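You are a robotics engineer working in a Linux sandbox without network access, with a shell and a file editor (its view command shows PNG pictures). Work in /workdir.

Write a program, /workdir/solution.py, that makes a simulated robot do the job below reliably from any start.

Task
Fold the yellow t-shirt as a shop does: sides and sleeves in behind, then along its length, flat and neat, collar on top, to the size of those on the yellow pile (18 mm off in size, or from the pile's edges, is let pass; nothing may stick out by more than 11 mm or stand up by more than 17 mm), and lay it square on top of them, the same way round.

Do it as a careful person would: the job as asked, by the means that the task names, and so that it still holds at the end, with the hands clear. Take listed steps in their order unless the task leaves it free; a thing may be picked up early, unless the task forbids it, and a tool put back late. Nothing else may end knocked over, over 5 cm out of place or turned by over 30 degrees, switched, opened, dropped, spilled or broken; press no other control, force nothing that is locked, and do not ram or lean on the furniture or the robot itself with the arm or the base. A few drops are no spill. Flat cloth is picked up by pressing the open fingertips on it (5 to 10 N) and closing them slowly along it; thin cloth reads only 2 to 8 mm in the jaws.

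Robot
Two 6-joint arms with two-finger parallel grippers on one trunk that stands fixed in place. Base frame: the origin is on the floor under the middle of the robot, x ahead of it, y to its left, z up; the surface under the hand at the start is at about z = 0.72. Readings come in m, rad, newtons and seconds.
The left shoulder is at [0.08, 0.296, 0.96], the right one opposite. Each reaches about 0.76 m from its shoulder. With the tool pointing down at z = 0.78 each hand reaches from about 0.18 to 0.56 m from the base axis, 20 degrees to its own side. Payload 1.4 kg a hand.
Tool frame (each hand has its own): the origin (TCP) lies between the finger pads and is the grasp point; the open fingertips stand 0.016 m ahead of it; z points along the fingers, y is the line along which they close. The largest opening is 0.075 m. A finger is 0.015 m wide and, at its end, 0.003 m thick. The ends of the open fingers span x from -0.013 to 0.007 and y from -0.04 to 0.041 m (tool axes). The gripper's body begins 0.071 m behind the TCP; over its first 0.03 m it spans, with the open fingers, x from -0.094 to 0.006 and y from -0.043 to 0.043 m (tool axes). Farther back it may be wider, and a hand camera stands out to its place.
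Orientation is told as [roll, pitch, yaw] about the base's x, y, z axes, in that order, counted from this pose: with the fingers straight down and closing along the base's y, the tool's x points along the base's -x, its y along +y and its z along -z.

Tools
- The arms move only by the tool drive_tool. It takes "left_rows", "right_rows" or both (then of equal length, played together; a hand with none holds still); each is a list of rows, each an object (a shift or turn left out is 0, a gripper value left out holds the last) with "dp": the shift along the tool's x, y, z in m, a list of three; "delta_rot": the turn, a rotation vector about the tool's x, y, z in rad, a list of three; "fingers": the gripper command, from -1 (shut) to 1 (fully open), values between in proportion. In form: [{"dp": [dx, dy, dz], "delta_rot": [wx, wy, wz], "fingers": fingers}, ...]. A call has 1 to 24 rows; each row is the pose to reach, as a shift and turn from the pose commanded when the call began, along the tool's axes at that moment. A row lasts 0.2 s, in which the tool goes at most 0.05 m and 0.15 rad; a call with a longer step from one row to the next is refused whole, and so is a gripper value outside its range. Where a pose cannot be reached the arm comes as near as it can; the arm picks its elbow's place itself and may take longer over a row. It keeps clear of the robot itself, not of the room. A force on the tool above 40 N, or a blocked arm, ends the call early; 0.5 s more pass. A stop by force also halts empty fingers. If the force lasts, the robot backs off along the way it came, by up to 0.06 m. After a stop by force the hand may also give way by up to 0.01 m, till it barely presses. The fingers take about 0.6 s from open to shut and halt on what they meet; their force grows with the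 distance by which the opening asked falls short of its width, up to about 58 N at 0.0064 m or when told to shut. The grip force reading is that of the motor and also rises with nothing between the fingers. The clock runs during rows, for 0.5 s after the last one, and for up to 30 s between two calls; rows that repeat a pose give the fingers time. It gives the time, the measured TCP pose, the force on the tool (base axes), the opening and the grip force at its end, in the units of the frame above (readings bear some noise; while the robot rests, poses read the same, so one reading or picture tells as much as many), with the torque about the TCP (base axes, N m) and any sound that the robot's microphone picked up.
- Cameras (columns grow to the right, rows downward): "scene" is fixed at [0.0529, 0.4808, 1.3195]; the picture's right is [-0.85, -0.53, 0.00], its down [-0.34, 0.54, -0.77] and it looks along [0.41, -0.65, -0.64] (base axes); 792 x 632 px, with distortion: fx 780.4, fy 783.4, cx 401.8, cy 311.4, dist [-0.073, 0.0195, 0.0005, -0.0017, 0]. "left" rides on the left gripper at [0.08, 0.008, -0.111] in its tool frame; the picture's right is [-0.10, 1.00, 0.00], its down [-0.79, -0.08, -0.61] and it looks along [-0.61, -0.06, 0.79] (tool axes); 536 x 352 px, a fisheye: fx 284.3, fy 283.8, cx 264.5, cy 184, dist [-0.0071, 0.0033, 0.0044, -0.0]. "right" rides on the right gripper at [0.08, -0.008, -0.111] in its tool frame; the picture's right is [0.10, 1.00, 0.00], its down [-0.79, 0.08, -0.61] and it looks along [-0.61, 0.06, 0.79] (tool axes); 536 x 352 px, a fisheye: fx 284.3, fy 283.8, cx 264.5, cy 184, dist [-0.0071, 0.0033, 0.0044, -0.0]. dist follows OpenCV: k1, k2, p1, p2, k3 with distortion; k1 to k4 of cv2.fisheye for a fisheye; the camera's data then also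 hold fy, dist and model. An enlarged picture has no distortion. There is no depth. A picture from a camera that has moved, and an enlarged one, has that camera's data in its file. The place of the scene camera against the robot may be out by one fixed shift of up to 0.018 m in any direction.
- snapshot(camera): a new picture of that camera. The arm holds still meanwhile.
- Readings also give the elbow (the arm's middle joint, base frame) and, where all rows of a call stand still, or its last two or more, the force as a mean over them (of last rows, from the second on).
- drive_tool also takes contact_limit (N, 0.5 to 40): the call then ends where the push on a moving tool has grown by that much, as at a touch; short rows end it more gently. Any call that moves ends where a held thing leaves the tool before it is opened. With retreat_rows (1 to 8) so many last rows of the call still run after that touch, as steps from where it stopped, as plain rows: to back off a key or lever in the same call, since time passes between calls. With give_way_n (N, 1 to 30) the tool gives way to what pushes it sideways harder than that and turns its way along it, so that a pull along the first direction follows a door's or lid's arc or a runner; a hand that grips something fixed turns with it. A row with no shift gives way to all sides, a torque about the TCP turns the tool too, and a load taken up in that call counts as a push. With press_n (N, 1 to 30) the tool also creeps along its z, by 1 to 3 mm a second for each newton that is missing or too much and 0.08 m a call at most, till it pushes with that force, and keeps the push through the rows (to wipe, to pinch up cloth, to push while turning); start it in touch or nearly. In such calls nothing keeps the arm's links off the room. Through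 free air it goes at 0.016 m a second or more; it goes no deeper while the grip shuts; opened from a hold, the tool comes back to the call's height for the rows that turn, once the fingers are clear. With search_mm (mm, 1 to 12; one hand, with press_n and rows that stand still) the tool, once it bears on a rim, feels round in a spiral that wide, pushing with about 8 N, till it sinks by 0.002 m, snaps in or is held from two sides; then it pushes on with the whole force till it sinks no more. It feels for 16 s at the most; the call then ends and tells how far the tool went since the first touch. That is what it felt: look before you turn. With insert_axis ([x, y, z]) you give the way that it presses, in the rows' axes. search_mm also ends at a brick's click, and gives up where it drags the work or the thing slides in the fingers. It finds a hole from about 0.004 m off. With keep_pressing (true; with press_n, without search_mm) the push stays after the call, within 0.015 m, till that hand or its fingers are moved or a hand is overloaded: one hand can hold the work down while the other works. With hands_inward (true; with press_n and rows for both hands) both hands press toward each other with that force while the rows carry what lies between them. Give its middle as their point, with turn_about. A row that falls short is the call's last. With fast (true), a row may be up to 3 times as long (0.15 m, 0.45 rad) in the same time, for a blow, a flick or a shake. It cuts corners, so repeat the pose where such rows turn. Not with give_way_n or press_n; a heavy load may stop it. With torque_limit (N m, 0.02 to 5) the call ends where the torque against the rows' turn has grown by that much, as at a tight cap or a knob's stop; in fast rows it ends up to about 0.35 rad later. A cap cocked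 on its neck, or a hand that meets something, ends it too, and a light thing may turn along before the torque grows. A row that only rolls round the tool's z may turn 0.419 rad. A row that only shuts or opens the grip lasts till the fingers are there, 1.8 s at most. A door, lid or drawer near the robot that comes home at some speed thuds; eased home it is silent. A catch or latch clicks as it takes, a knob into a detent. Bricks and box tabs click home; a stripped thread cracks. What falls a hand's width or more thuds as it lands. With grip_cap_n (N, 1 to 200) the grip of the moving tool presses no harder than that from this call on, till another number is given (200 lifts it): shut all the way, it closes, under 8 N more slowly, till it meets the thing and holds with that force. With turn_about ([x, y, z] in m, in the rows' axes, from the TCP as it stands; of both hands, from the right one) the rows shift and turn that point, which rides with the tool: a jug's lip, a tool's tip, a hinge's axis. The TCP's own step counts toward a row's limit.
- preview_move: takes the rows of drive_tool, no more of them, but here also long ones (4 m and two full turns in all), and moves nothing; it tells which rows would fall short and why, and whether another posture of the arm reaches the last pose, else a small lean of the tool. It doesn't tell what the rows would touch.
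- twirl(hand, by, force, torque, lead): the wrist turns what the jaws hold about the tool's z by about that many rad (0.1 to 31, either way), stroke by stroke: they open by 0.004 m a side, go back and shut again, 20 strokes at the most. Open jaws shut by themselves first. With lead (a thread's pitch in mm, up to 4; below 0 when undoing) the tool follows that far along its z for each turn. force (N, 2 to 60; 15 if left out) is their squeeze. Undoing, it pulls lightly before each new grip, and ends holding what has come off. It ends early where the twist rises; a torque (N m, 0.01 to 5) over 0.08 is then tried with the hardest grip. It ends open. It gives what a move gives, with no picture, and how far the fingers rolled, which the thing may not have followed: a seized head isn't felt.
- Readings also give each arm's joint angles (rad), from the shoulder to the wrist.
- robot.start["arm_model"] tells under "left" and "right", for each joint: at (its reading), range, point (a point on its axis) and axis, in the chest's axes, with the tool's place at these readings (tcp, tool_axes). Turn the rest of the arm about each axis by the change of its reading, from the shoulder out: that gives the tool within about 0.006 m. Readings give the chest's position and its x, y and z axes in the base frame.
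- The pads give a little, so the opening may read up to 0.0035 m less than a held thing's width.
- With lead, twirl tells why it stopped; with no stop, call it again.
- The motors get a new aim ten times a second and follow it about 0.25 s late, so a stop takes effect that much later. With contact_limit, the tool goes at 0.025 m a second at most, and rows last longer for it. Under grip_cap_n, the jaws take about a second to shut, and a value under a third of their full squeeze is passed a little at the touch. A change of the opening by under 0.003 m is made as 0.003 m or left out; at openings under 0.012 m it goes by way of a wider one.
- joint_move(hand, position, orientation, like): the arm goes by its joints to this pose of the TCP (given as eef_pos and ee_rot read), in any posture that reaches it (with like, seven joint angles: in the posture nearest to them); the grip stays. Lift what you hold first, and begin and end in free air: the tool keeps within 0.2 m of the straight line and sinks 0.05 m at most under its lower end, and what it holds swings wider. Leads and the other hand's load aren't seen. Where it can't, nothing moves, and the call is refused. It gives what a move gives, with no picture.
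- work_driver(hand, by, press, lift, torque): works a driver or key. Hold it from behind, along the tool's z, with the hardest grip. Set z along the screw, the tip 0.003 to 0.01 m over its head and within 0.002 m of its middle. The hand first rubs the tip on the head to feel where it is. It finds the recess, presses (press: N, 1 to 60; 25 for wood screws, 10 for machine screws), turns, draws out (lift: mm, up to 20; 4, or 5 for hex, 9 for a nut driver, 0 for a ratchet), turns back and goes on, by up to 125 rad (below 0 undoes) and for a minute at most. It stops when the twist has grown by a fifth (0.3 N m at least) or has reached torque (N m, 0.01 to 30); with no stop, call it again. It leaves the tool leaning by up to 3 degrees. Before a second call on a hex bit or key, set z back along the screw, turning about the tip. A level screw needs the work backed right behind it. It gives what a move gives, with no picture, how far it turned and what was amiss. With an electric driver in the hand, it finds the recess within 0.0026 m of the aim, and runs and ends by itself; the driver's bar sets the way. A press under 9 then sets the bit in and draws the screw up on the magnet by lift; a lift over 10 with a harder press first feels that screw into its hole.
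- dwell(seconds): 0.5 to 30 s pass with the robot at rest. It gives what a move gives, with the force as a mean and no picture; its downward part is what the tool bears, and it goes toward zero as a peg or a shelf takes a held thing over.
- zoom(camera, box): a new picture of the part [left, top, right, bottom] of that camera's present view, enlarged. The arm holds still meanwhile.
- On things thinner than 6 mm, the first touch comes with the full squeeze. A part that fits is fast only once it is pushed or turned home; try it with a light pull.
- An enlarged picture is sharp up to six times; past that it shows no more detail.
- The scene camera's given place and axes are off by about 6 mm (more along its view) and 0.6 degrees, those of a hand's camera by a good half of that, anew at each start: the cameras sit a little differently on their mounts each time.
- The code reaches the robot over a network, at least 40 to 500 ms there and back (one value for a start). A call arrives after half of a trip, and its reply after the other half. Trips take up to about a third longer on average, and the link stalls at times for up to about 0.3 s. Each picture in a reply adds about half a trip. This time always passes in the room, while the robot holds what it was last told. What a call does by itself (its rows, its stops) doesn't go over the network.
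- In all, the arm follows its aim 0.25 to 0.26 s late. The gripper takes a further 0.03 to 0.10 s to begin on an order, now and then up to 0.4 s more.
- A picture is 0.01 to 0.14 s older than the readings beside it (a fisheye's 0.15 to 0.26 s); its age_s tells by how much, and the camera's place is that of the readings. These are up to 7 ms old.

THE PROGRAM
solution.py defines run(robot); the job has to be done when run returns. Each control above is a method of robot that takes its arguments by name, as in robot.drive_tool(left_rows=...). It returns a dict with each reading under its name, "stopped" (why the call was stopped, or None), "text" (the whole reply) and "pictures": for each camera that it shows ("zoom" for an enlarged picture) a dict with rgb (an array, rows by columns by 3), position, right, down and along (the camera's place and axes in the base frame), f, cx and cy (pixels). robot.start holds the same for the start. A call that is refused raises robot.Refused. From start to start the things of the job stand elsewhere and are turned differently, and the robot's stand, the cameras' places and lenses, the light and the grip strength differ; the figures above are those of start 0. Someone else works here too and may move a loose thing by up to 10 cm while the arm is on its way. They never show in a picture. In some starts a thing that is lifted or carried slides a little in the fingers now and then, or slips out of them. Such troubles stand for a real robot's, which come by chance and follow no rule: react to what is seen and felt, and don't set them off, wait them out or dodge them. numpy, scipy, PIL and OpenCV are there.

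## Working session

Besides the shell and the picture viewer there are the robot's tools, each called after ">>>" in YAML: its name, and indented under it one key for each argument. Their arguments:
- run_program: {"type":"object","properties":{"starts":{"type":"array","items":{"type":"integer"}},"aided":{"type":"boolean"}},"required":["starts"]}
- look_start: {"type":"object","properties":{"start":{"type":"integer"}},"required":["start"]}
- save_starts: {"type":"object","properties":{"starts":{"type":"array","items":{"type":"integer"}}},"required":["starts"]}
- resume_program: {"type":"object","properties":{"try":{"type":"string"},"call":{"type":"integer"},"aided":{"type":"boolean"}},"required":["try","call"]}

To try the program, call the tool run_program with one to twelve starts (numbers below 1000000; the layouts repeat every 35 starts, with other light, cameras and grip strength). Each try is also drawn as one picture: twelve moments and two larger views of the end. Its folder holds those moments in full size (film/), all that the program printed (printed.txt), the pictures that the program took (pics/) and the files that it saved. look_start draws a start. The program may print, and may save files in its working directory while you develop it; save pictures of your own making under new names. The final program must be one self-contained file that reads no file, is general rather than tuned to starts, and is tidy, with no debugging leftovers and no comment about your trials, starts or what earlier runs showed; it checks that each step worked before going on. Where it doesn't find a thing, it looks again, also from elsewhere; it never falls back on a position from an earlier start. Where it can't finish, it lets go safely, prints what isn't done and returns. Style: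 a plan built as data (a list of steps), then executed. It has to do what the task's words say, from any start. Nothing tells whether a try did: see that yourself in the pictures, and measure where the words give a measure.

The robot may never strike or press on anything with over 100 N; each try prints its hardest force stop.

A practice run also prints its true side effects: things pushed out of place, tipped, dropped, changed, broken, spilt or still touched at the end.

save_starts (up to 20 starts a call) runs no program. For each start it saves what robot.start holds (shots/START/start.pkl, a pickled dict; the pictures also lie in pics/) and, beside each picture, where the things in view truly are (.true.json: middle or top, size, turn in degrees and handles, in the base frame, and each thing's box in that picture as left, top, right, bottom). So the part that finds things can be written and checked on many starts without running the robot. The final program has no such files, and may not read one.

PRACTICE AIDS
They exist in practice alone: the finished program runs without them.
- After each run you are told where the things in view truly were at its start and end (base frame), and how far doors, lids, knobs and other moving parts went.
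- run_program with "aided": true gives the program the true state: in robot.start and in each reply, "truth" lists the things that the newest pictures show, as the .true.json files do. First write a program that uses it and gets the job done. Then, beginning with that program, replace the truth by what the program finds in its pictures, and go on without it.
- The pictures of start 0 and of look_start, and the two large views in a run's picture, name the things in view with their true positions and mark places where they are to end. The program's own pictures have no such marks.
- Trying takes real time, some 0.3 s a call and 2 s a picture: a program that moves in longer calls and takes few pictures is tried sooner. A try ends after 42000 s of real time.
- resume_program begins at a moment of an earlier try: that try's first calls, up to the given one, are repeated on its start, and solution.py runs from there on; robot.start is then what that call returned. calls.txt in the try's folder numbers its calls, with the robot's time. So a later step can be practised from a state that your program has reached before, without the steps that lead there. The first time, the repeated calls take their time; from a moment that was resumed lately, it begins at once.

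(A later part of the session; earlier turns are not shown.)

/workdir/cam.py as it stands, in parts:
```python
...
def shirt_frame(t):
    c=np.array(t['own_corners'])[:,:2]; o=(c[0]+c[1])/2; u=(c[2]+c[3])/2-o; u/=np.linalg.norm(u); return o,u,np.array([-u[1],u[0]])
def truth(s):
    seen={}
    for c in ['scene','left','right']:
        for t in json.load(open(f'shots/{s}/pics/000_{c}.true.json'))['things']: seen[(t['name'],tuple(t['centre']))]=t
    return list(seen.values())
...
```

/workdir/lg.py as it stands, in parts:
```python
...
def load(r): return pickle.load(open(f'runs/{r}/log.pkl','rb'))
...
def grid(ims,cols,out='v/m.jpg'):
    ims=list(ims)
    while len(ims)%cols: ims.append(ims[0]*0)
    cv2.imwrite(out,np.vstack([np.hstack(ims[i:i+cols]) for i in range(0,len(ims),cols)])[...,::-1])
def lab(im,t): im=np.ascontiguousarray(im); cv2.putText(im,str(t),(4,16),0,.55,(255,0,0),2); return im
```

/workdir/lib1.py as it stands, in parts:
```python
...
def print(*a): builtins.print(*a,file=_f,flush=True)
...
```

```bash
cd /workdir && cat e5.py && cat p2.py && cat mkvar.py && cat lg.py && cat cam.py
```

```text
def unit(a): return np.array([np.cos(np.radians(a)),np.sin(np.radians(a))])
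def armpath(ch,h,C,f=None):
    out=[];q=None;worst=0
    for c in C:
        R=ori(*c[3:6]); q,p1,R1=ch[h].ik(c[:3],R,q); worst=max(worst,np.degrees(np.linalg.norm(lgf(R@R1.T)))); out.append((*tip(c[:3],R1),f))
    if worst>3: print('worst',h,round(worst))
    return {h:out}
def tilt_for(ch,h,p,yaw,z=.76):
    for tl in range(0,45,3):
        R=ori(yaw,tl); q,p1,R1=ch[h].ik(np.r_[p,z],R)
        if np.linalg.norm(lgf(R@R1.T))<.01: break
    return tl
def shut(b,hs,op,n,press=5):
    b.still(hs,list(np.linspace(fing(op),-1,n+1)[1:])+[-1],'close',press_n=press)
    return all(b.last[h+'_opening']>.0012 for h in hs)
def shirt(b):
    for d in b.log[::-1]:
        if 'pictures' in d and d['pictures']:
            for t in d.get('truth',[]):
                if 'neck' in t: return t
def pile(b):
    return max((x for d in b.log for x in d.get('truth',[]) if x['name'].startswith('folded')),key=lambda x:x['centre'][2])
def plan_rot(ch,t):
    o,u,v=shirt_frame(t); psi=np.degrees(np.arctan2(u[1],u[0])); C=o+u*.255; Ct=np.array([max(C[0]+.025,.48),C[1]]); P={}
    for h,(pu,pv) in (('left',(.095,.17)),('right',(-.15,-.12))):
        W=[]
        for k in np.r_[0,ease(15)]:
            a=psi+(50-psi)*k; W.append([*(C+(Ct-C)*k+(unit(a)*pu+unit(a+90)*pv)*(1+.01*k)),.724,a,0,0])
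        W=np.array(W); t0=tilt_for(ch,h,W[0,:2],psi); t1=tilt_for(ch,h,W[-1,:2],50); W[:,4]=t0+(t1-t0)*np.r_[0,ease(15)]; P[h]=W
    return P,C[1]
def plan_zig(ch,t,V,cy):
    c=np.array(t['own_corners'])[:,:2]; nk=np.array(t['neck'][:2]); w=c[0]-c[1]; w/=np.linalg.norm(w); u=np.array([w[1],-w[0]])
    a=c[0]+u*.045-w*(.1825-.112); w2=c[3]-c[2]; w2/=np.linalg.norm(w2); u2=np.array([w2[1],-w2[0]]); bb=nk+u2*(.44-.483)+w2*.112
    d=bb-a; print('span',np.linalg.norm(d).round(4),'hem',np.linalg.norm(c[0]-c[1]).round(4),'sleeves',np.linalg.norm(c[3]-c[2]).round(4))
    psi=np.degrees(np.arctan2(d[1],d[0])); m=(a+bb)/2; sp=.395; tl=tilt_for(ch,'left',bb,psi)
    hd=V['hd']; n=unit(hd-90); c0=np.array([.34,cy]); e=V['e']
    def W(s,h,lean): return [*(c0+n*s),.722+h,hd,lean,sp,8,0]
    lift=spline([[*m,.727,psi,0,sp,tl,0],[m[0]+.015,m[1]-.01,.82,psi+3,8,sp,tl,0],[(m[0]+c0[0])/2+.02,(m[1]+cy)/2,1.0,(psi+hd)/2,26,sp,tl/2+8,4],W(0,.425,42)],16)
    lay1=spline([W(0,.425,42),W(.02,.385,40),W(.19,.215,28)],10)
    lay2=spline([W(.19,.215,28),W(e+.125,.125,25),W(e+.022,.035,25),W(e,.014,25)],11)
    return a,bb,psi,tl,[barpath(ch,c) for c in (lift,lay1,lay2)],n
def main(b):
    robot=b.r; V=VAR[int(robot.start['pictures']['left']['rgb'].sum())]; print(V); op=V['op']
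    ch={h:Chain(robot.start['arm_model'][h]) for h in H}
    b.go('look',left=([.28,.2,.99],ori(-10)),right=([.28,-.3,.99],ori(-10))); b.snap('left','right')
    b.go('look',left=([.28,.2,.99],ori(-35)),right=([.28,-.15,.99],ori(25))); b.snap('left','right','scene')
    P,cy=plan_rot(ch,shirt(b))
    for z,n in ((.80,1),(.733,4)): b.go('down',f=fing(V['ro']),n=n,**{h:tip([*P[h][0,:2],z],ori(*P[h][0,3:])) for h in H})
    b.still(H,[None]*5,'press',press_n=V['rF'])
    b.rows({h:[(p+b.pose(h)[0]-tip(P[h][0,:3],ori(*P[h][0,3:]))[0],R,f) for p,R,f in armpath(ch,h,P[h][1:])[h]] for h in H},'turn',press_n=V['rF'])
    b.go('up',**{h:(b.pose(h)[0]+[0,0,.06],b.pose(h)[1]) for h in H})
    b.go('look',left=([.33,cy+.2,.98],ori(0)),right=([.26,cy-.16,.98],ori(30)),f=fing(op)); b.snap('left','right','scene')
    print(shirt(b))
    pl=pile(b); a_=np.radians(pl['yaw']+90); left=pl['centre'][1]+.115*np.cos(a_)+.122*abs(np.sin(a_)); cy=max(left+.262,min(0,cy+.04)); print('cy',cy)
    a,bb,psi,tl,P,n=plan_zig(ch,shirt(b),V,cy)
    RL,RR=ori(psi,tl),ori(psi,0)
    b.go('a',left=tip([*bb,.82],RL),right=tip([*a,.82],RR)); b.snap('left','right')
    b.go('b',left=tip([*bb,.745],RL),right=tip([*a,.745],RR),n=3); b.snap('left','right')
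    for att in range(2):
        b.go('c',left=tip([*bb,.730],RL),right=tip([*a,.730],RR),f=fing(op))
        b.still(H,[None]*5,'press',press_n=5); b.snap('left','right')
        ok=shut(b,H,op,V['n'] if att==0 else 5); b.snap('left','right')
        if ok: break
        op=.06; b.go('up',left=tip([*bb,.75],RL),right=tip([*a,.75],RR),f=fing(op))
    else: return
    b.play(P[0],'lift'); b.snap('scene','left','right')
    if min(b.last[h+'_opening'] for h in H)<.0012: return
    b.play(P[1],'lay1'); b.snap('left','right')
    b.play(P[2],'lay2'); b.snap('left','right')
    b.play({h:[(b.pose(h)[0]+np.r_[-n*k*.02,k*.06+.0005],b.pose(h)[1],fing(.03)) for k in (0,.02,.04,.4,1)] for h in H},'open')
    b.go('up',left=([.33,cy+.25,.98],ori(-10)),right=([.36,cy-.02,.95],ori(0)),f=1)
    b.snap('scene','left','right')
    t=shirt(b); pl=pile(b); print(t)
    pp=pl['yaw']+90; d=unit(pp); c=np.array(pl['centre'][:2]); end=-.115
    lean=float(np.clip((c[0]+d[0]*end-.245)/.0012,-15,V['lean']))
    L=float(np.clip(30+120*(np.linalg.norm(c+d*.125-[.06,-.3])-.38),30,58))
    def W(s,h,lean): return [*(c+d*s),.782+h,pp-90,0,-lean]
    b.go('pile',left=([.3,.33,.98],ori(0)),right=tip([c[0]-.02,c[1],.93],ori(pp))); b.snap('right')
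    w=W(-.06,.14,lean); b.go('pile',right=tip(w[:3],ori(*w[3:]))); b.snap('right')
    w=W(end,.05,lean); b.go('pile',right=tip(w[:3],ori(*w[3:]))); b.snap('right')
    u=np.array(t['neck'][:2])-t['centre'][:2]; u/=np.linalg.norm(u); hd=np.degrees(np.arctan2(u[1],u[0]))
    m=np.array(t['neck'][:2])-u*.238; tl=tilt_for(ch,'right',m,hd-90); R=ori(hd-90,tl); op=V['op3']; m2=np.array([m[0],min(m[1],m[1]/2-.01)]); print('tl',tl)
    b.go('a',right=tip([*(m-[.03,.03]),.85],R),f=fing(op)); b.snap('right'); b.go('b',right=tip([*m,.76],R),n=3); b.snap('right'); b.go('c',right=tip([*m,.733],R))
    b.still(['right'],[None]*5,'press',press_n=V['F'])
    if not shut(b,['right'],op,4,press=V['F']): return
    b.snap('right','left')
    b.play(armpath(ch,'right',spline([[*m,.73,hd-90,tl,0],[*m,.87,hd-90,tl+3,-10],[*m2,1.05,hd-90,24,-24]],11)),'lift'); b.snap('right','left','scene')
    if b.last['right_opening']<.0012: return
    b.play(armpath(ch,'right',spline([[*m2,1.05,hd-90,24,-24],W(.125,.29,L)],15)),'carry'); b.snap('right','left','scene')
    b.play(armpath(ch,'right',spline([W(.125,.29,L),W(.118,.245,L-4),W(0,.125,(L+lean)/2),W(-.09,.045,L*.15+lean*.85),W(end,.022,lean)],15)),'lay'); b.snap('right','scene')
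    b.play({'right':[(b.pose('right')[0]+np.r_[d*0,k*.08+.0005],b.pose('right')[1],fing(.03)) for k in (0,.02,.04,.4,1)]},'open')
    w=W(-.06,.16,lean); b.go('pile',right=tip(w[:3],ori(*w[3:])),f=1); b.snap('right')
    b.go('up',right=tip([c[0]-.02,c[1],.95],ori(pp))); b.snap('right','scene')
    b.go('up',right=([c[0]-.03,c[1]+.14,.9],ori(pp-60))); b.snap('right')
    print(shirt(b),pl)
def run(robot):
    b=Bot(robot)
    try: main(b)
    finally: b.save()
def stack(b,tag):
    b.snap('right'); P=sorted((x for x in b.log[-1]['truth'] if x['name'].startswith('folded')),key=lambda x:x['centre'][2])
    say(tag,[(x['centre'],x['yaw']+90) for x in P],b.last['right_force'])
def main(b):
    robot=b.r; key=[x for x in robot.start['truth'] if 'neck' in x][0]['centre']; V=VAR[round(key[0],3),round(key[1],3)]; say(V)
    ch={h:Chain(robot.start['arm_model'][h]) for h in H}
    b.go('look',right=([.28,-.3,.99],ori(-10))); stack(b,'start')
    pl=pile(b); pp=pl['yaw']+90; c=np.array(pl['centre'][:2]); d=unit(pp); n=unit(pp+90)
    def line(p0,p1,z,R,k=10): return [(*tip([*(p0+(p1-p0)*t),z],R),None) for t in ease(k)]
    if V['kind']=='top':
        R=ori(V['yaw']); b.go('a',right=tip([*c,.84],R)); b.go('a',right=tip([*c,.79],R),n=3); b.still(['right'],[None]*6,'press',press_n=V['F'])
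        for mv in (np.array([.1,0]),np.array([-.1,0])):
            p,R=b.pose('right'); b.rows({'right':[(p+np.r_[mv*t,0],R,None) for t in ease(10)]},'drag',press_n=V['F']); stack(b,'drag')
        b.go('up',right=(b.pose('right')[0]+[0,0,.1],R)); stack(b,'end')
    else:
        for sg in (1,-1):
            R=ori(pp-90*sg,V['tilt']); p0=c-n*sg*.15; p1=c+n*sg*(-.1075-.007+.07)
            b.go('a',right=tip([*p0,.86],R)); b.go('a',right=tip([*p0,V['z']],R),n=4); b.play({'right':line(p0,p1,V['z'],R)},'push'); stack(b,'push')
            b.go('up',right=tip([*(p1-n*sg*.02),.86],R)); c=c+n*.07
def run(robot):
    b=Bot(robot)
    try: main(b)
    finally: b.save()
from cam import truth
def keyed(d):
    out={}
    for s,v in d.items():
        c=[x for x in truth(s%35) if 'neck' in x][0]['centre']; out[round(c[0],3),round(c[1],3)]=v
    assert len(out)==len(d); return 'VAR='+repr(out)
def build(V,*files): open('solution.py','w').write(open('lib1.py').read()+open('lib2.py').read()+keyed(V)+'\n'+''.join(open(f).read() for f in files))
import pickle,numpy as np,cv2
from cam import *
def load(r): return pickle.load(open(f'runs/{r}/log.pkl','rb'))
def snaps(L,cam): return [(i,d) for i,d in enumerate(L) if d['tag'].startswith('snap') and cam in d['pictures']]
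def after(L,tag,cam,k=0):
    i=[j for j,d in enumerate(L) if d['tag']==tag][k]
    return next(d for j,d in snaps(L,cam) if j>i)
def sh(d): return next((t for t in d['truth'] if 'neck' in t),None)
def grid(ims,cols,out='v/m.jpg'):
    ims=list(ims)
    while len(ims)%cols: ims.append(ims[0]*0)
    cv2.imwrite(out,np.vstack([np.hstack(ims[i:i+cols]) for i in range(0,len(ims),cols)])[...,::-1])
def lab(im,t): im=np.ascontiguousarray(im); cv2.putText(im,str(t),(4,16),0,.55,(255,0,0),2); return im
import numpy as np, cv2, pickle, json
from kin import *
def camR(p):
    R=np.array([p['right'],p['down'],p['along']],float).T
    u,_,vt=np.linalg.svd(R); return u@vt
def project(p,X,R=None,t=None):
    R=camR(p) if R is None else R; t=np.array(p['position']) if t is None else t
    c=(np.asarray(X,float)-t)@R; d=p.get('dist',np.zeros(5)); fy=p.get('fy',p['f'])
    if p.get('model')=='fisheye':
        r=np.hypot(c[...,0],c[...,1]); th=np.arctan2(r,c[...,2]); t2=th*th
        s=th*(1+t2*(d[0]+t2*(d[1]+t2*(d[2]+t2*d[3]))))/np.maximum(r,1e-9)
        return np.stack([p['cx']+p['f']*c[...,0]*s,p['cy']+fy*c[...,1]*s],-1)
    z=np.maximum(c[...,2],1e-3); x=c[...,0]/z;y=c[...,1]/z;r2=np.minimum(x*x+y*y,1.5);k=1+r2*(d[0]+r2*(d[1]+r2*d[4]))
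    return np.stack([p['cx']+p['f']*(x*k+2*d[2]*x*y+d[3]*(r2+2*x*x)),p['cy']+fy*(y*k+d[2]*(r2+2*y*y)+2*d[3]*x*y)],-1)
def rays(p,uv):
    uv=np.asarray(uv,float).reshape(-1,1,2); K=np.array([[p['f'],0,p['cx']],[0,p.get('fy',p['f']),p['cy']],[0,0,1]])
    if p.get('model')=='fisheye':
        x=(uv[:,0,0]-p['cx'])/p['f'];y=(uv[:,0,1]-p['cy'])/p['fy'];rd=np.hypot(x,y);th=rd.copy();d=p['dist']
        for i in range(5):
            t2=th*th; th=rd/(1+t2*(d[0]+t2*(d[1]+t2*(d[2]+t2*d[3]))))
        s=np.sin(th)/np.maximum(rd,1e-9); return np.stack([x*s,y*s,np.cos(th)],-1)
    n=cv2.undistortPoints(uv,K,np.array(p.get('dist',np.zeros(5)),float))[:,0]; v=np.c_[n,np.ones(len(n))]; return v/np.linalg.norm(v,axis=1,keepdims=True)
def onplane(p,uv,z,R=None,t=None):
    R=camR(p) if R is None else R; t=np.array(p['position']) if t is None else t
    d=rays(p,uv)@R.T; return t+d*((z-t[2])/d[:,2])[:,None]
def shirt_frame(t):
    c=np.array(t['own_corners'])[:,:2]; o=(c[0]+c[1])/2; u=(c[2]+c[3])/2-o; u/=np.linalg.norm(u); return o,u,np.array([-u[1],u[0]])
def truth(s):
    seen={}
    for c in ['scene','left','right']:
        for t in json.load(open(f'shots/{s}/pics/000_{c}.true.json'))['things']: seen[(t['name'],tuple(t['centre']))]=t
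    return list(seen.values())
def rect(p,o,u,v,z=.724,R=None,t=None,res=.001,ur=(-.05,.55),vr=(-.33,.33)):
    U,V=np.meshgrid(np.arange(ur[1],ur[0],-res),np.arange(vr[1],vr[0],-res),indexing='ij')
    X=np.dstack([o[0]+U*u[0]+V*v[0],o[1]+U*u[1]+V*v[1],U*0+z]); m=project(p,X,R,t).astype(np.float32)
    return cv2.remap(p['rgb'],m[...,0],m[...,1],cv2.INTER_LINEAR)
```

View /workdir/start0/pics/000_scene.png

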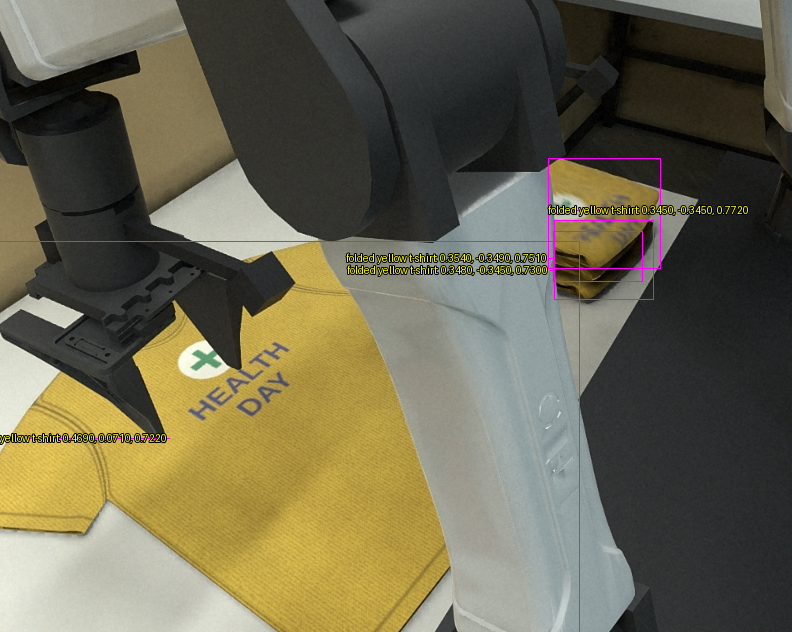

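```bash
cd /workdir && ls runs runs/010_start0 runs/010_start0/film | head -120; cat fake.py tfake.py mk5.py p3.py
```

```text
runs:
002_start1
004_start0
005_start11
006_start19
006_start23
006_start5
008_start110
008_start145
008_start180
008_start40
008_start5
008_start75
009_start5
010_start0
010_start1
010_start13
010_start16
010_start19
010_start26
010_start3
010_start30
010_start34
010_start4
010_start7
010_start8
011_start11
011_start17
011_start20
011_start27
011_start28
012_start5

runs/010_start0:
calls.txt
film
film.png
log.pkl
pics
printed.txt
solution.py

runs/010_start0/film:
00_0s.png
01_10s.png
02_17s.png
03_23s.png
04_35s.png
05_42s.png
06_48s.png
07_60s.png
08_78s.png
09_83s.png
10_94s.png
11_97s.png
"""kinematic stand-in for the robot, to catch program errors"""
import pickle,numpy as np,sys,copy
from scipy.spatial.transform import Rotation as Rot
R0=np.diag([-1.,1,-1])
class Fake:
    class Refused(Exception): pass
    def __init__(s,start,truth=None):
        s.start=pickle.load(open(f'/workdir/shots/{start}/start.pkl','rb')); s.st={k:v for k,v in s.start.items() if k not in('pictures','arm_model')}
        if truth: s.start['truth']=truth
        s.truth=truth
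    def drive_tool(s,**a):
        n=None
        for h in('left','right'):
            rows=a.get(h+'_rows')
            if not rows: continue
            assert 1<=len(rows)<=24 and n in(None,len(rows)); n=len(rows)
            p=np.array(s.st[h+'_eef_pos']);R=Rot.from_euler('xyz',s.st[h+'_ee_rot']).as_matrix()@R0; lp=np.zeros(3);lw=np.zeros(3)
            for r in rows:
                dp=np.array(r.get('dp',[0,0,0]));w=np.array(r.get('delta_rot',[0,0,0]))
                if np.linalg.norm(dp-lp)>.05 or max(np.linalg.norm(w-lw),(Rot.from_rotvec(lw).inv()*Rot.from_rotvec(w)).magnitude())>.15: print('!!! step too long',h,np.linalg.norm(dp-lp),np.linalg.norm(w-lw))
                lp,lw=dp,w
                if 'fingers' in r: assert -1<=r['fingers']<=1; s.st[h+'_opening']=max((r['fingers']+1)/2*.075,.003)
            s.st[h+'_eef_pos']=list(p+R@dp); s.st[h+'_ee_rot']=list(Rot.from_matrix(R@Rot.from_rotvec(w).as_matrix()@R0).as_euler('xyz'))
        s.st['clock']+=.2*n+.5
        return {**s.st,'stopped':None,'text':''}
    def snapshot(s,camera): return {'pictures':{camera:s.start['pictures'][camera]},'truth':s.truth}
import sys,numpy as np,os,io,contextlib
from cam import truth; T={s:truth(s) for s in map(int,sys.argv[1:])}
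from fake import Fake
import solution as S
os.chdir('tmp')
for s in T:
    f=Fake(s,T[s]); od=f.drive_tool; t=[x for x in T[s] if 'neck' in x][0]
    cnt=[0]
    def dt(**a):
        if 'press_n' in a: cnt[0]+=1
        if cnt[0] in(2,4) and 'press_n' in a:
            o,u,v=S.shirt_frame(t); C=o+u*.255; Ct=np.array([max(C[0]+.025,.48),C[1]]) if cnt[0]==2 else np.array([.405,min(C[1]+.04,max(0,C[1]-.02))]); an=50 if cnt[0]==2 else 87
            P=lambda pu,pv:[*(Ct+S.unit(an)*(pu-.255)+S.unit(an+90)*pv),.722]
            t.update(own_corners=[P(0,.1825),P(0,-.1825),P(.386,-.2745),P(.386,.2745)],neck=P(.483,0),centre=P(.26,0))
        return od(**a)
    f.drive_tool=dt; o=io.StringIO()
    with contextlib.redirect_stdout(o): S.run(f)
    print(s,f.st['clock']); print('\n'.join(l for l in o.getvalue().split('\n') if 'worst' in l or '!!!' in l or l[:2] in ('cy','tl')))
from mkvar import keyed
S=[0,1,3,4,7,8,13,16,19,26,30,34]; V={}
for i,s in enumerate(S):
    V[s]=dict(ro=[0,.04,.075][i%3],rF=[3,5][i//3%2],op=[.03,.045,.06][i//2%3],n=[2,4][i%2],e=[-.03,-.04,-.05][i//4],hd=87,op3=[.04,.06,.075][(i+i//3)%3],F=[5,8][i//6],lean=15)
open('solution.py','w').write(open('lib1.py').read()+keyed(V)+'\n'+open('e5.py').read())
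def prev(b,P):
    a={}
    for h,path in P.items():
        p0,Rc=b.pose(h); a[h+'_rows']=[{'dp':list(map(float,Rc.T@(p-p0))),'delta_rot':list(map(float,lg(Rc.T@R)))} for p,R,f in path]
    try: return b.r.preview_move(**a)['text'].replace('\n',' ')
    except b.r.Refused as e: return 'REF '+str(e)
def run(robot):
    b=Bot(robot); ch={h:Chain(robot.start['arm_model'][h]) for h in H}
    b.play(bar3(ch,[[.38,.1,.87,0,5,.3,25,25]]))
    for tl,tr in ((10,10),(15,15),(20,20),(25,25),(30,10),(35,5),(30,20)):
        print('P span',tl,tr,prev(b,bar3(ch,[[.43,.115,.735,0,0,sp,tl,tr] for sp in np.arange(.24,.115,-.01)])))
    for yp in (-.14,-.19,-.24):
        for pp in (-12,0,12):
            for tl,tr in ((25,20),(35,10)):
                c=np.array([.385,yp]); d=unit(pp); W=lambda s,h,l,t=0:[*(c+d*s),.782+h,pp,l,.165,tl+t,tr]
                print('P lay',yp,pp,tl,tr,prev(b,bar3(ch,spline([[.43,.115,.735,0,0,.165,tl,tr],[.43,.1,.9,0,12,.165,tl,tr],[.45,.03,1.06,0,35,.165,tl,tr],W(.135,.29,45,5),W(.128,.245,42,5),W(0,.125,28),W(-.09,.045,20),W(-.118,.022,20)],24))))
```

```bash
cd /workdir && grep -n -A3 -E "^(a|b|c) t=" runs/010_start26/printed.txt | head -40; python3 -c "
from lg import *
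L=load('010_start26')
for i,d in enumerate(L[:30]): print(i,d['tag'],d.get('stopped'),list(d.get('pictures',{})))
seen={}
for d in L[:24]:
    for t in d.get('truth',[]): seen[t['name']]=t
for k,t in seen.items(): print({a:b for a,b in t.items() if a!='box'})
ims=[lab(cv2.resize(d['pictures'][c]['rgb'],(536,352)),f'{i} {c}') for i,d in enumerate(L[12:25],12) if d['tag'].startswith('snap') for c in d['pictures']]
grid(ims,3)
"
```

```text
32:a t=25.6 real=394 
33-     left tip [0.5814 0.3546 0.8248] err [23.   1.7  4.6] rerr [ 0.7 -6.2 -0.6] F [-3.4, -0.1, 0.6] open 0.0447 0.2
34-     right tip [0.2694 0.0864 0.8195] err [ 0.2 -1.1 -0.5] rerr [-0.3 -0.3 -0.1] F [-3.1, -5.3, 0.4] open 0.0456 0.1
35:b t=28.7 real=408 stopped in row 1 (left hand): the force on the tool passed its limit at 40 N (the readings are from after the stop); the commanded pose is now the measured one
36-     left tip [0.5905 0.3556 0.7836] err [31.8  2.7 38.4] rerr [ 0.9 -7.1 -0.6] F [6.1, 1.4, -0.5] open 0.0447 0.0
37-     right tip [0.2695 0.086  0.8196] err [ 0.3 -1.5 74.6] rerr [-0.4 -0.2 -0.3] F [-0.2, 0.9, 0.3] open 0.0456 0.2
38:c t=32.4 real=445 
39-     left tip [0.5269 0.3473 0.7085] err [-28.1  -5.1 -21.5] rerr [-1.   6.3 -0.2] F [7.5, 1.6, 0.8] open 0.0447 0.1
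40-     right tip [0.2688 0.0876 0.7317] err [-0.3  0.   1.7] rerr [ 0.  -0.   0.1] F [-0.7, 0.1, 1.4] open 0.0456 0.1
41-press t=34.4 real=569 
--
73:a t=80.3 real=1798 
74-     right tip [0.3511 0.026  0.8525] err [-0.7  0.5  2.5] rerr [ 0.6 -0.  -0.2] F [-3.6, -4.0, -0.7] open 0.0395 0.2
75:b t=82.7 real=1809 
76-     right tip [0.3829 0.0562 0.7613] err [1.  0.8 1.3] rerr [ 0.3 -0.2  0.2] F [-5.5, -5.4, 0.3] open 0.0395 0.1
77:c t=84.5 real=1815 
78-     right tip [0.3805 0.0542 0.7335] err [-1.2 -1.   0.5] rerr [-0.2  0.4  0.2] F [-5.6, -4.9, 1.8] open 0.0395 0.0
79-press t=86.4 real=1869 
80-     right tip [0.3807 0.0546 0.7219] err [  0.2   0.3 -11.6] rerr [ 0.2 -0.  -0.1] F [-2.1, -3.1, 7.9] open 0.0395 0.1
0 start None ['scene', 'right', 'left']
1 look None []
2 snap  None ['left']
3 snap  None ['right']
4 look None []
5 snap  None ['left']
6 snap  None ['right']
7 snap  None ['scene']
8 down None []
9 down None []
10 press None []
11 turn None []
12 up None []
13 look None []
14 snap  None ['left']
15 snap  None ['right']
16 snap  None ['scene']
17 a None []
18 snap  None ['left']
19 snap  None ['right']
20 b stopped in row 1 (left hand): the force on the tool passed its limit at 40 N (the readings are from after the stop); the commanded pose is now the measured one []
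21 snap  None ['left']
22 snap  None ['right']
23 c None []
24 press None []
25 snap  None ['left']
26 snap  None ['right']
27 close None []
28 snap  None ['left']
29 snap  None ['right']
{'name': 'yellow t-shirt', 'centre': [0.499, 0.15, 0.722], 'corners': [[0.438, -0.157, 0.723], [0.771, 0.028, 0.722], [0.409, 0.439, 0.722], [0.188, 0.108, 0.722]], 'top_z': 0.728, 'own_corners': [[0.188, 0.108, 0.722], [0.438, -0.157, 0.723], [0.771, 0.028, 0.722], [0.409, 0.439, 0.722]], 'lies_open': 1.0, 'neck': [0.663, 0.297, 0.722]}
{'name': 'folded yellow t-shirt', 'centre': [0.483, -0.343, 0.772], 'size': [0.215, 0.244, 0.021], 'yaw': -86.0, 'tilt': 0, 'foot_top_z': [0.761, 0.782]}
{'name': 'red tape gun', 'centre': [0.414, 0.564, 0.749], 'size': [0.307, 0.125, 0.058], 'yaw': 10.0, 'tilt': 0, 'foot_top_z': [0.72, 0.778], 'handles': [[0.325, 0.531, 0.749]]}
```

View /workdir/v/m.jpg

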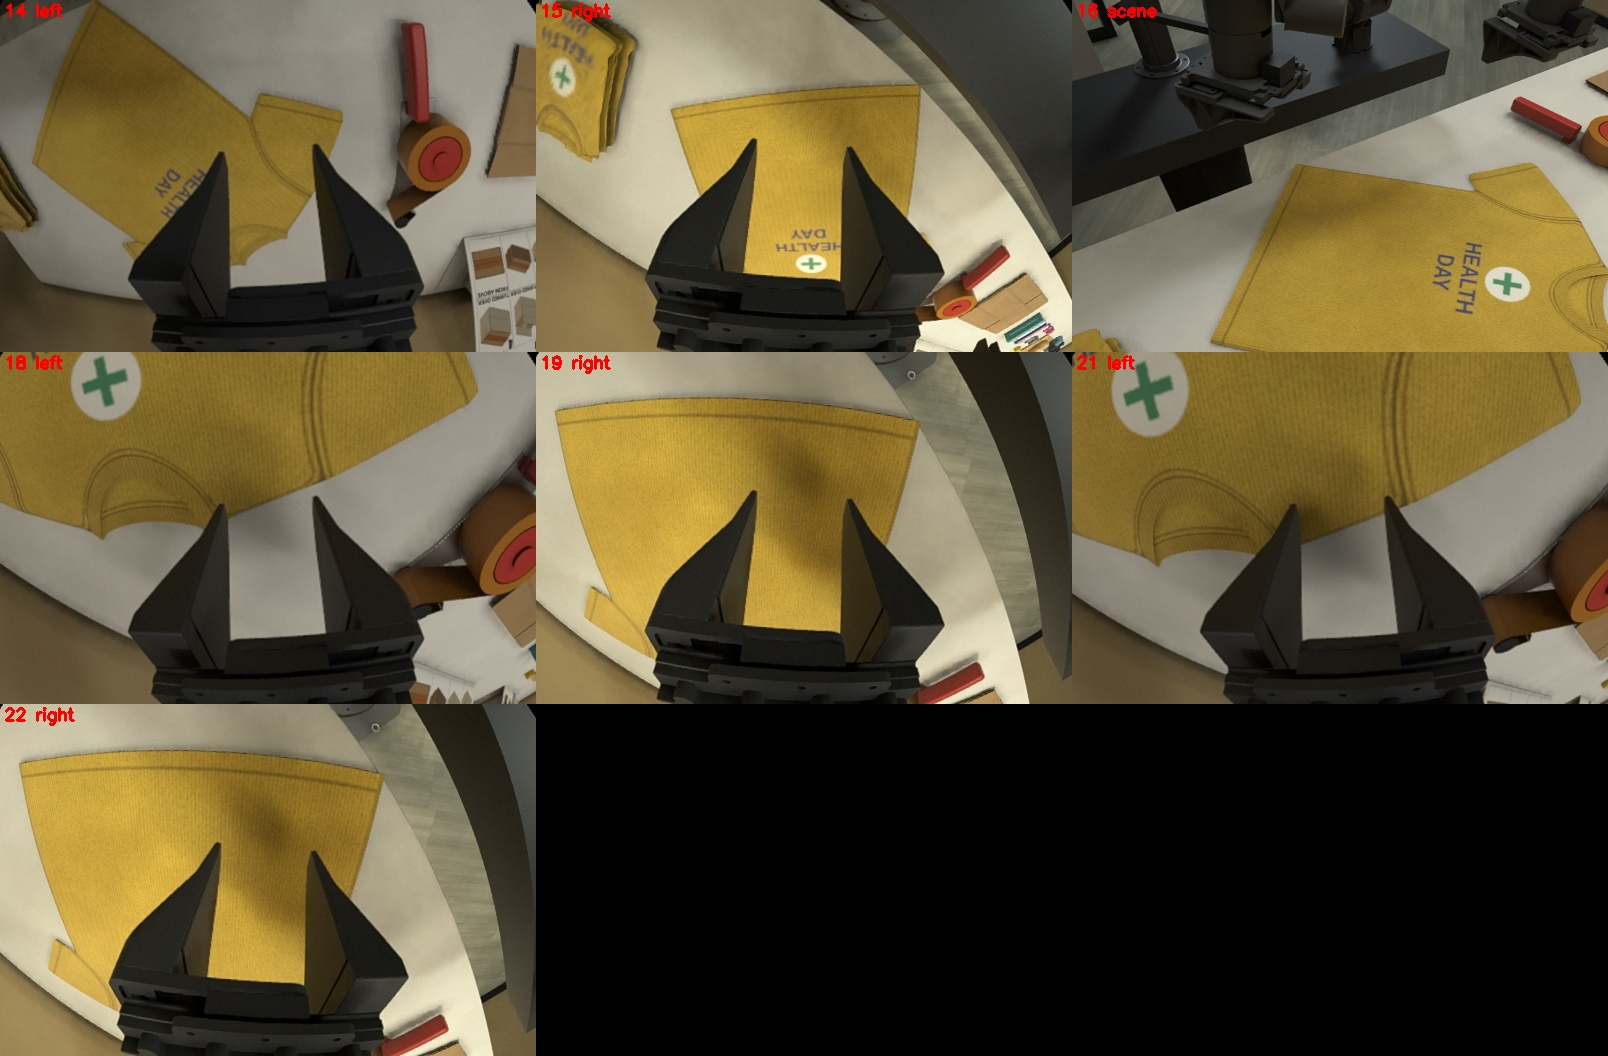

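```bash
cd /workdir && python3 -c "
from lg import *
L=load('010_start26')
for i in (8,9,10,11,12,13,17,20,23,24): d=L[i]; print(i,d['tag'],d['left_joint angles'],d['left_eef_pos'],d['left_ee_rot'],d['left_force'])
print(L[0]['arm_model']['left']['range'])
print(L[17]['text']); print(L[20]['text'])
"; cat runs/010_start26/calls.txt | sed -n 14,24p | cut -c1-400
```

```text
8 down [-0.044, 1.318, 0.0, 0.347, 1.347, 1.569, -0.03] [0.5718, 0.3234, 0.8184] [0.002, -0.128, 0.014] [-2.0, -0.1, 1.4]
9 down [-0.045, 1.318, 0.0, 0.651, 1.1, 1.567, -0.031] [0.5572, 0.3236, 0.7433] [-0.002, -0.072, 0.014] [0.7, 0.0, -1.9]
10 press [-0.045, 1.332, 0.0, 0.642, 1.077, 1.567, -0.031] [0.5625, 0.3232, 0.7379] [0.0, -0.091, 0.014] [3.0, 0.0, 5.0]
11 turn [-0.173, 0.822, 0.0, 1.7, 0.6, 1.543, 0.703] [0.4362, 0.332, 0.7353] [-0.035, 0.001, 0.875] [4.4, -0.3, 7.8]
12 up [-0.169, 0.698, 0.0, 1.663, 0.785, 1.564, 0.703] [0.4294, 0.3334, 0.7902] [-0.002, 0.009, 0.875] [2.3, 0.1, -2.1]
13 look [-0.164, 0.185, 0.0, 1.623, 1.337, 1.574, -0.159] [0.3314, 0.3524, 0.9802] [0.002, 0.004, 0.007] [-0.3, 0.6, -1.7]
17 a [-0.141, 1.299, 0.0, 0.3, 1.389, 1.597, 0.59] [0.5791, 0.3538, 0.8406] [-0.064, -0.141, 0.74] [-3.4, -0.1, 0.6]
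20 b [-0.141, 1.297, 0.0, 0.469, 1.208, 1.597, 0.592] [0.5879, 0.3548, 0.7994] [-0.073, -0.154, 0.742] [6.1, 1.4, -0.5]
23 c [-0.143, 1.34, 0.0, 0.702, 1.168, 1.599, 0.597] [0.528, 0.347, 0.7245] [0.061, 0.04, 0.74] [7.5, 1.6, 0.8]
24 press [-0.145, 1.314, 0.0, 0.702, 1.136, 1.581, 0.599] [0.5414, 0.3471, 0.7355] [0.016, 0.004, 0.743] [-4.0, 1.1, 9.5]
[[-2.58309, 3.01942], [-1.53589, 2.05949], [0.0, 0.0], [0.03491, 3.05433], [-1.53589, 1.53589], [0.03491, 3.10669], [-2.05949, 2.05949]]
clock: 25.6
left_eef_pos: [0.5791, 0.3538, 0.8406]
left_ee_rot: [-0.064, -0.141, 0.74]
left_force: [-3.4, -0.1, 0.6]
left_torque: [0.11, -0.58, -0.03]
left_opening: 0.0447
left_grip_force: 0.2
left_joint angles: [-0.141, 1.299, 0.0, 0.3, 1.389, 1.597, 0.59]
left_elbow: [0.3309, 0.3389, 1.0311]
right_eef_pos: [0.2693, 0.0865, 0.8355]
right_ee_rot: [-0.007, 0.0, 0.742]
right_force: [-3.1, -5.3, 0.4]
right_torque: [0.0, 0.03, -0.03]
right_opening: 0.0456
right_grip_force: 0.1
right_joint angles: [1.047, 0.937, 0.0, 1.035, 1.173, 1.578, 0.305]
right_elbow: [0.1759, -0.0982, 1.116]
left joints allow a turn about the tool's z of: [0.0, -1.396]
right joints allow a turn about the tool's z of: [1.745, -2.443]
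chest position: [-0.0001, -0.0001, 0.96]
chest axes: [[1.0, 0.0, 0.0], [0.0, 1.0, 0.0], [0.0, 0.0, 1.0]]
clock: 28.7
left_eef_pos: [0.5879, 0.3548, 0.7994]
left_ee_rot: [-0.073, -0.154, 0.742]
left_force: [6.1, 1.4, -0.5]
left_torque: [0.0, 0.05, -0.01]
left_opening: 0.0447
left_grip_force: 0.0
left_joint angles: [-0.141, 1.297, 0.0, 0.469, 1.208, 1.597, 0.592]
left_elbow: [0.331, 0.3391, 1.0321]
right_eef_pos: [0.2694, 0.0861, 0.8356]
right_ee_rot: [-0.007, 0.002, 0.74]
right_force: [-0.2, 0.9, 0.3]
right_torque: [0.0, -0.01, 0.0]
right_opening: 0.0456
right_grip_force: 0.2
right_joint angles: [1.047, 0.935, 0.0, 1.037, 1.173, 1.578, 0.307]
right_elbow: [0.176, -0.0991, 1.116]
left joints allow a turn about the tool's z of: [0.0, -1.396]
right joints allow a turn about the tool's z of: [1.745, -2.443]
chest position: [-0.0001, -0.0001, 0.96]
chest axes: [[1.0, 0.0, 0.0], [0.0, 1.0, 0.0], [0.0, 0.0, 1.0]]
stops so far: 1, the hardest at 40 N
stopped in row 1 (left hand): the force on the tool passed its limit at 40 N (the readings are from after the stop); the commanded pose is now the measured one
14 21.7 s snapshot
15 22.4 s snapshot
16 23.0 s snapshot
17 25.6 s drive_tool
18 26.0 s snapshot
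19 26.7 s snapshot
20 28.7 s drive_tool
21 30.2 s snapshot
22 30.9 s snapshot
23 32.4 s drive_tool
24 34.4 s drive_tool
```

```bash
cd /workdir && python3 -c "
from cam import *
for s in range(35):
    T=truth(s); t=[x for x in T if 'neck' in x][0]; P=sorted([x for x in T if x['name'].startswith('folded')],key=lambda x:x['centre'][2])
    o,u,v=shirt_frame(t)
    print(s,t['centre'][:2],round(np.degrees(np.arctan2(u[1],u[0]))),'pile',P[-1]['centre'][:2] if P else None,P[-1]['yaw']+90 if P else None,[ (x['name'][:10],x['centre'][:2]) for x in T if 'neck' not in x and not x['name'].startswith('folded') and x['centre'][1]<.3])
"; grep -h -A12 "^{" runs/011_start*/printed.txt | cut -c1-260 | head -40
```

```text
0 [0.469, 0.071] -4 pile [0.345, -0.345] -3.0 []
1 [0.46, 0.001] -6 pile [0.438, -0.461] -5.0 []
2 [0.48, 0.045] 6 pile [0.418, -0.409] -5.0 []
3 [0.506, -0.073] -8 pile [0.475, -0.548] 2.0 []
4 [0.434, 0.064] 0 pile [0.31, -0.403] 0.0 []
5 [0.42, -0.006] -1 pile [0.328, -0.399] 14.0 []
6 [0.437, 0.103] 0 pile [0.469, -0.378] 5.0 []
7 [0.52, 0.118] -3 pile [0.405, -0.291] -6.0 []
8 [0.539, 0.093] -1 pile [0.352, -0.369] 3.0 []
9 [0.504, 0.095] 3 pile None None []
10 [0.497, -0.004] 3 pile [0.416, -0.48] -1.0 []
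11 [0.467, 0.023] -9 pile [0.359, -0.447] -1.0 []
12 [0.479, -0.027] 3 pile [0.442, -0.472] 9.0 []
13 [0.471, -0.071] -3 pile [0.343, -0.514] 14.0 []
14 [0.466, 0.065] 2 pile [0.336, -0.34] -2.0 []
15 [0.473, -0.069] -2 pile [0.333, -0.498] -2.0 []
16 [0.458, 0.095] 0 pile [0.355, -0.312] 16.0 []
17 [0.449, 0.065] 4 pile [0.325, -0.448] -4.0 []
18 [0.468, 0.053] -2 pile [0.326, -0.405] -4.0 []
19 [0.417, -0.001] 2 pile [0.347, -0.449] 14.0 []
20 [0.466, 0.045] 9 pile [0.366, -0.451] 2.0 []
21 [0.468, 0.095] -3 pile [0.433, -0.379] 3.0 []
22 [0.483, 0.021] -4 pile [0.315, -0.384] -10.0 []
23 [0.48, 0.047] 1 pile [0.354, -0.401] 11.0 []
24 [0.443, 0.09] 3 pile [0.357, -0.349] -14.0 []
25 [0.455, 0.025] 6 pile [0.365, -0.403] 8.0 []
26 [0.481, 0.152] 1 pile [0.483, -0.343] 4.0 []
27 [0.475, 0.024] -2 pile [0.383, -0.418] -3.0 []
28 [0.487, 0.04] -7 pile [0.314, -0.41] -6.0 []
29 [0.428, 0.082] 3 pile None None []
30 [0.475, -0.042] -4 pile [0.396, -0.445] -16.0 []
31 [0.522, 0.096] 6 pile [0.37, -0.311] -5.0 []
32 [0.45, 0.039] 6 pile [0.321, -0.368] -7.0 []
33 [0.492, 0.098] -5 pile [0.353, -0.329] 3.0 []
34 [0.439, 0.097] 2 pile [0.316, -0.333] -6.0 []
{'kind': 'top', 'yaw': 0, 'F': 5}
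start [([0.362, -0.445, 0.73], -2.0), ([0.369, -0.449, 0.751], 0.0), ([0.359, -0.447, 0.772], -1.0)] [-2.7, -0.2, -1.6]
drag [([0.431, -0.442, 0.73], -18.0), ([0.435, -0.451, 0.751], -15.0), ([0.428, -0.441, 0.77], -16.0)] [-5.4, 0.4, 5.2]
drag [([0.364, -0.44, 0.73], -17.0), ([0.369, -0.448, 0.751], -15.0), ([0.361, -0.438, 0.769], -16.0)] [7.0, -0.2, 8.2]
end [([0.363, -0.44, 0.73], -17.0), ([0.368, -0.449, 0.751], -14.0), ([0.36, -0.438, 0.772], -16.0)] [-1.1, 0.8, -1.9]
--
{'kind': 'top', 'yaw': -90, 'F': 12}
start [([0.329, -0.449, 0.73], -5.0), ([0.334, -0.452, 0.751], -2.0), ([0.325, -0.448, 0.772], -4.0)] [0.8, -0.1, 1.3]
drag [([0.408, -0.438, 0.73], -4.0), ([0.414, -0.442, 0.751], -1.0), ([0.406, -0.439, 0.769], -3.0)] [-6.4, 0.2, 15.1]
drag [([0.358, -0.444, 0.73], -5.0), ([0.364, -0.448, 0.751], -3.0), ([0.356, -0.443, 0.769], -4.0)] [4.9, -0.2, 18.2]
end [([0.35, -0.444, 0.73], -5.0), ([0.356, -0.447, 0.751], -3.0), ([0.348, -0.443, 0.772], -4.0)] [-3.1, 1.5, -0.8]
--
{'kind': 'side', 'tilt': 0, 'z': 0.731}
start [([0.371, -0.446, 0.73], 1.0), ([0.379, -0.449, 0.751], 3.0), ([0.366, -0.451, 0.772], 2.0)] [-2.6, -0.1, -2.0]
push [([0.364, -0.374, 0.73], 5.0), ([0.368, -0.372, 0.751], 8.0), ([0.355, -0.378, 0.772], 7.0)] [2.7, -2.8, -0.8]
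push [([0.364, -0.374, 0.73], 5.0), ([0.368, -0.372, 0.751], 8.0), ([0.355, -0.377, 0.772], 7.0)] [1.5, -2.2, -0.1]
--
{'kind': 'side', 'tilt': 0, 'z': 0.77}
start [([0.386, -0.418, 0.73], -4.0), ([0.392, -0.421, 0.751], -2.0), ([0.383, -0.418, 0.772], -3.0)] [-2.9, 0.8, -2.2]
push [([0.386, -0.416, 0.73], -4.0), ([0.392, -0.418, 0.751], -1.0), ([0.38, -0.355, 0.772], 2.0)] [2.3, -1.6, -1.2]
push [([0.386, -0.416, 0.73], -4.0), ([0.392, -0.418, 0.751], -1.0), ([0.38, -0.355, 0.772], 2.0)] [-1.6, 0.9, 0.2]
--
{'kind': 'side', 'tilt': -15, 'z': 0.731}
start [([0.317, -0.413, 0.73], -7.0), ([0.322, -0.417, 0.751], -5.0), ([0.314, -0.41, 0.772], -6.0)] [1.7, 0.7, 0.7]
push [([0.327, -0.361, 0.73], -8.0), ([0.333, -0.362, 0.751], -6.0), ([0.324, -0.354, 0.772], -7.0)] [1.1, -3.1, 0.3]
push [([0.321, -0.409, 0.73], -14.0), ([0.327, -0.413, 0.751], -13.0), ([0.318, -0.401, 0.772], -13.0)] [1.5, 1.4, -2.0]
```

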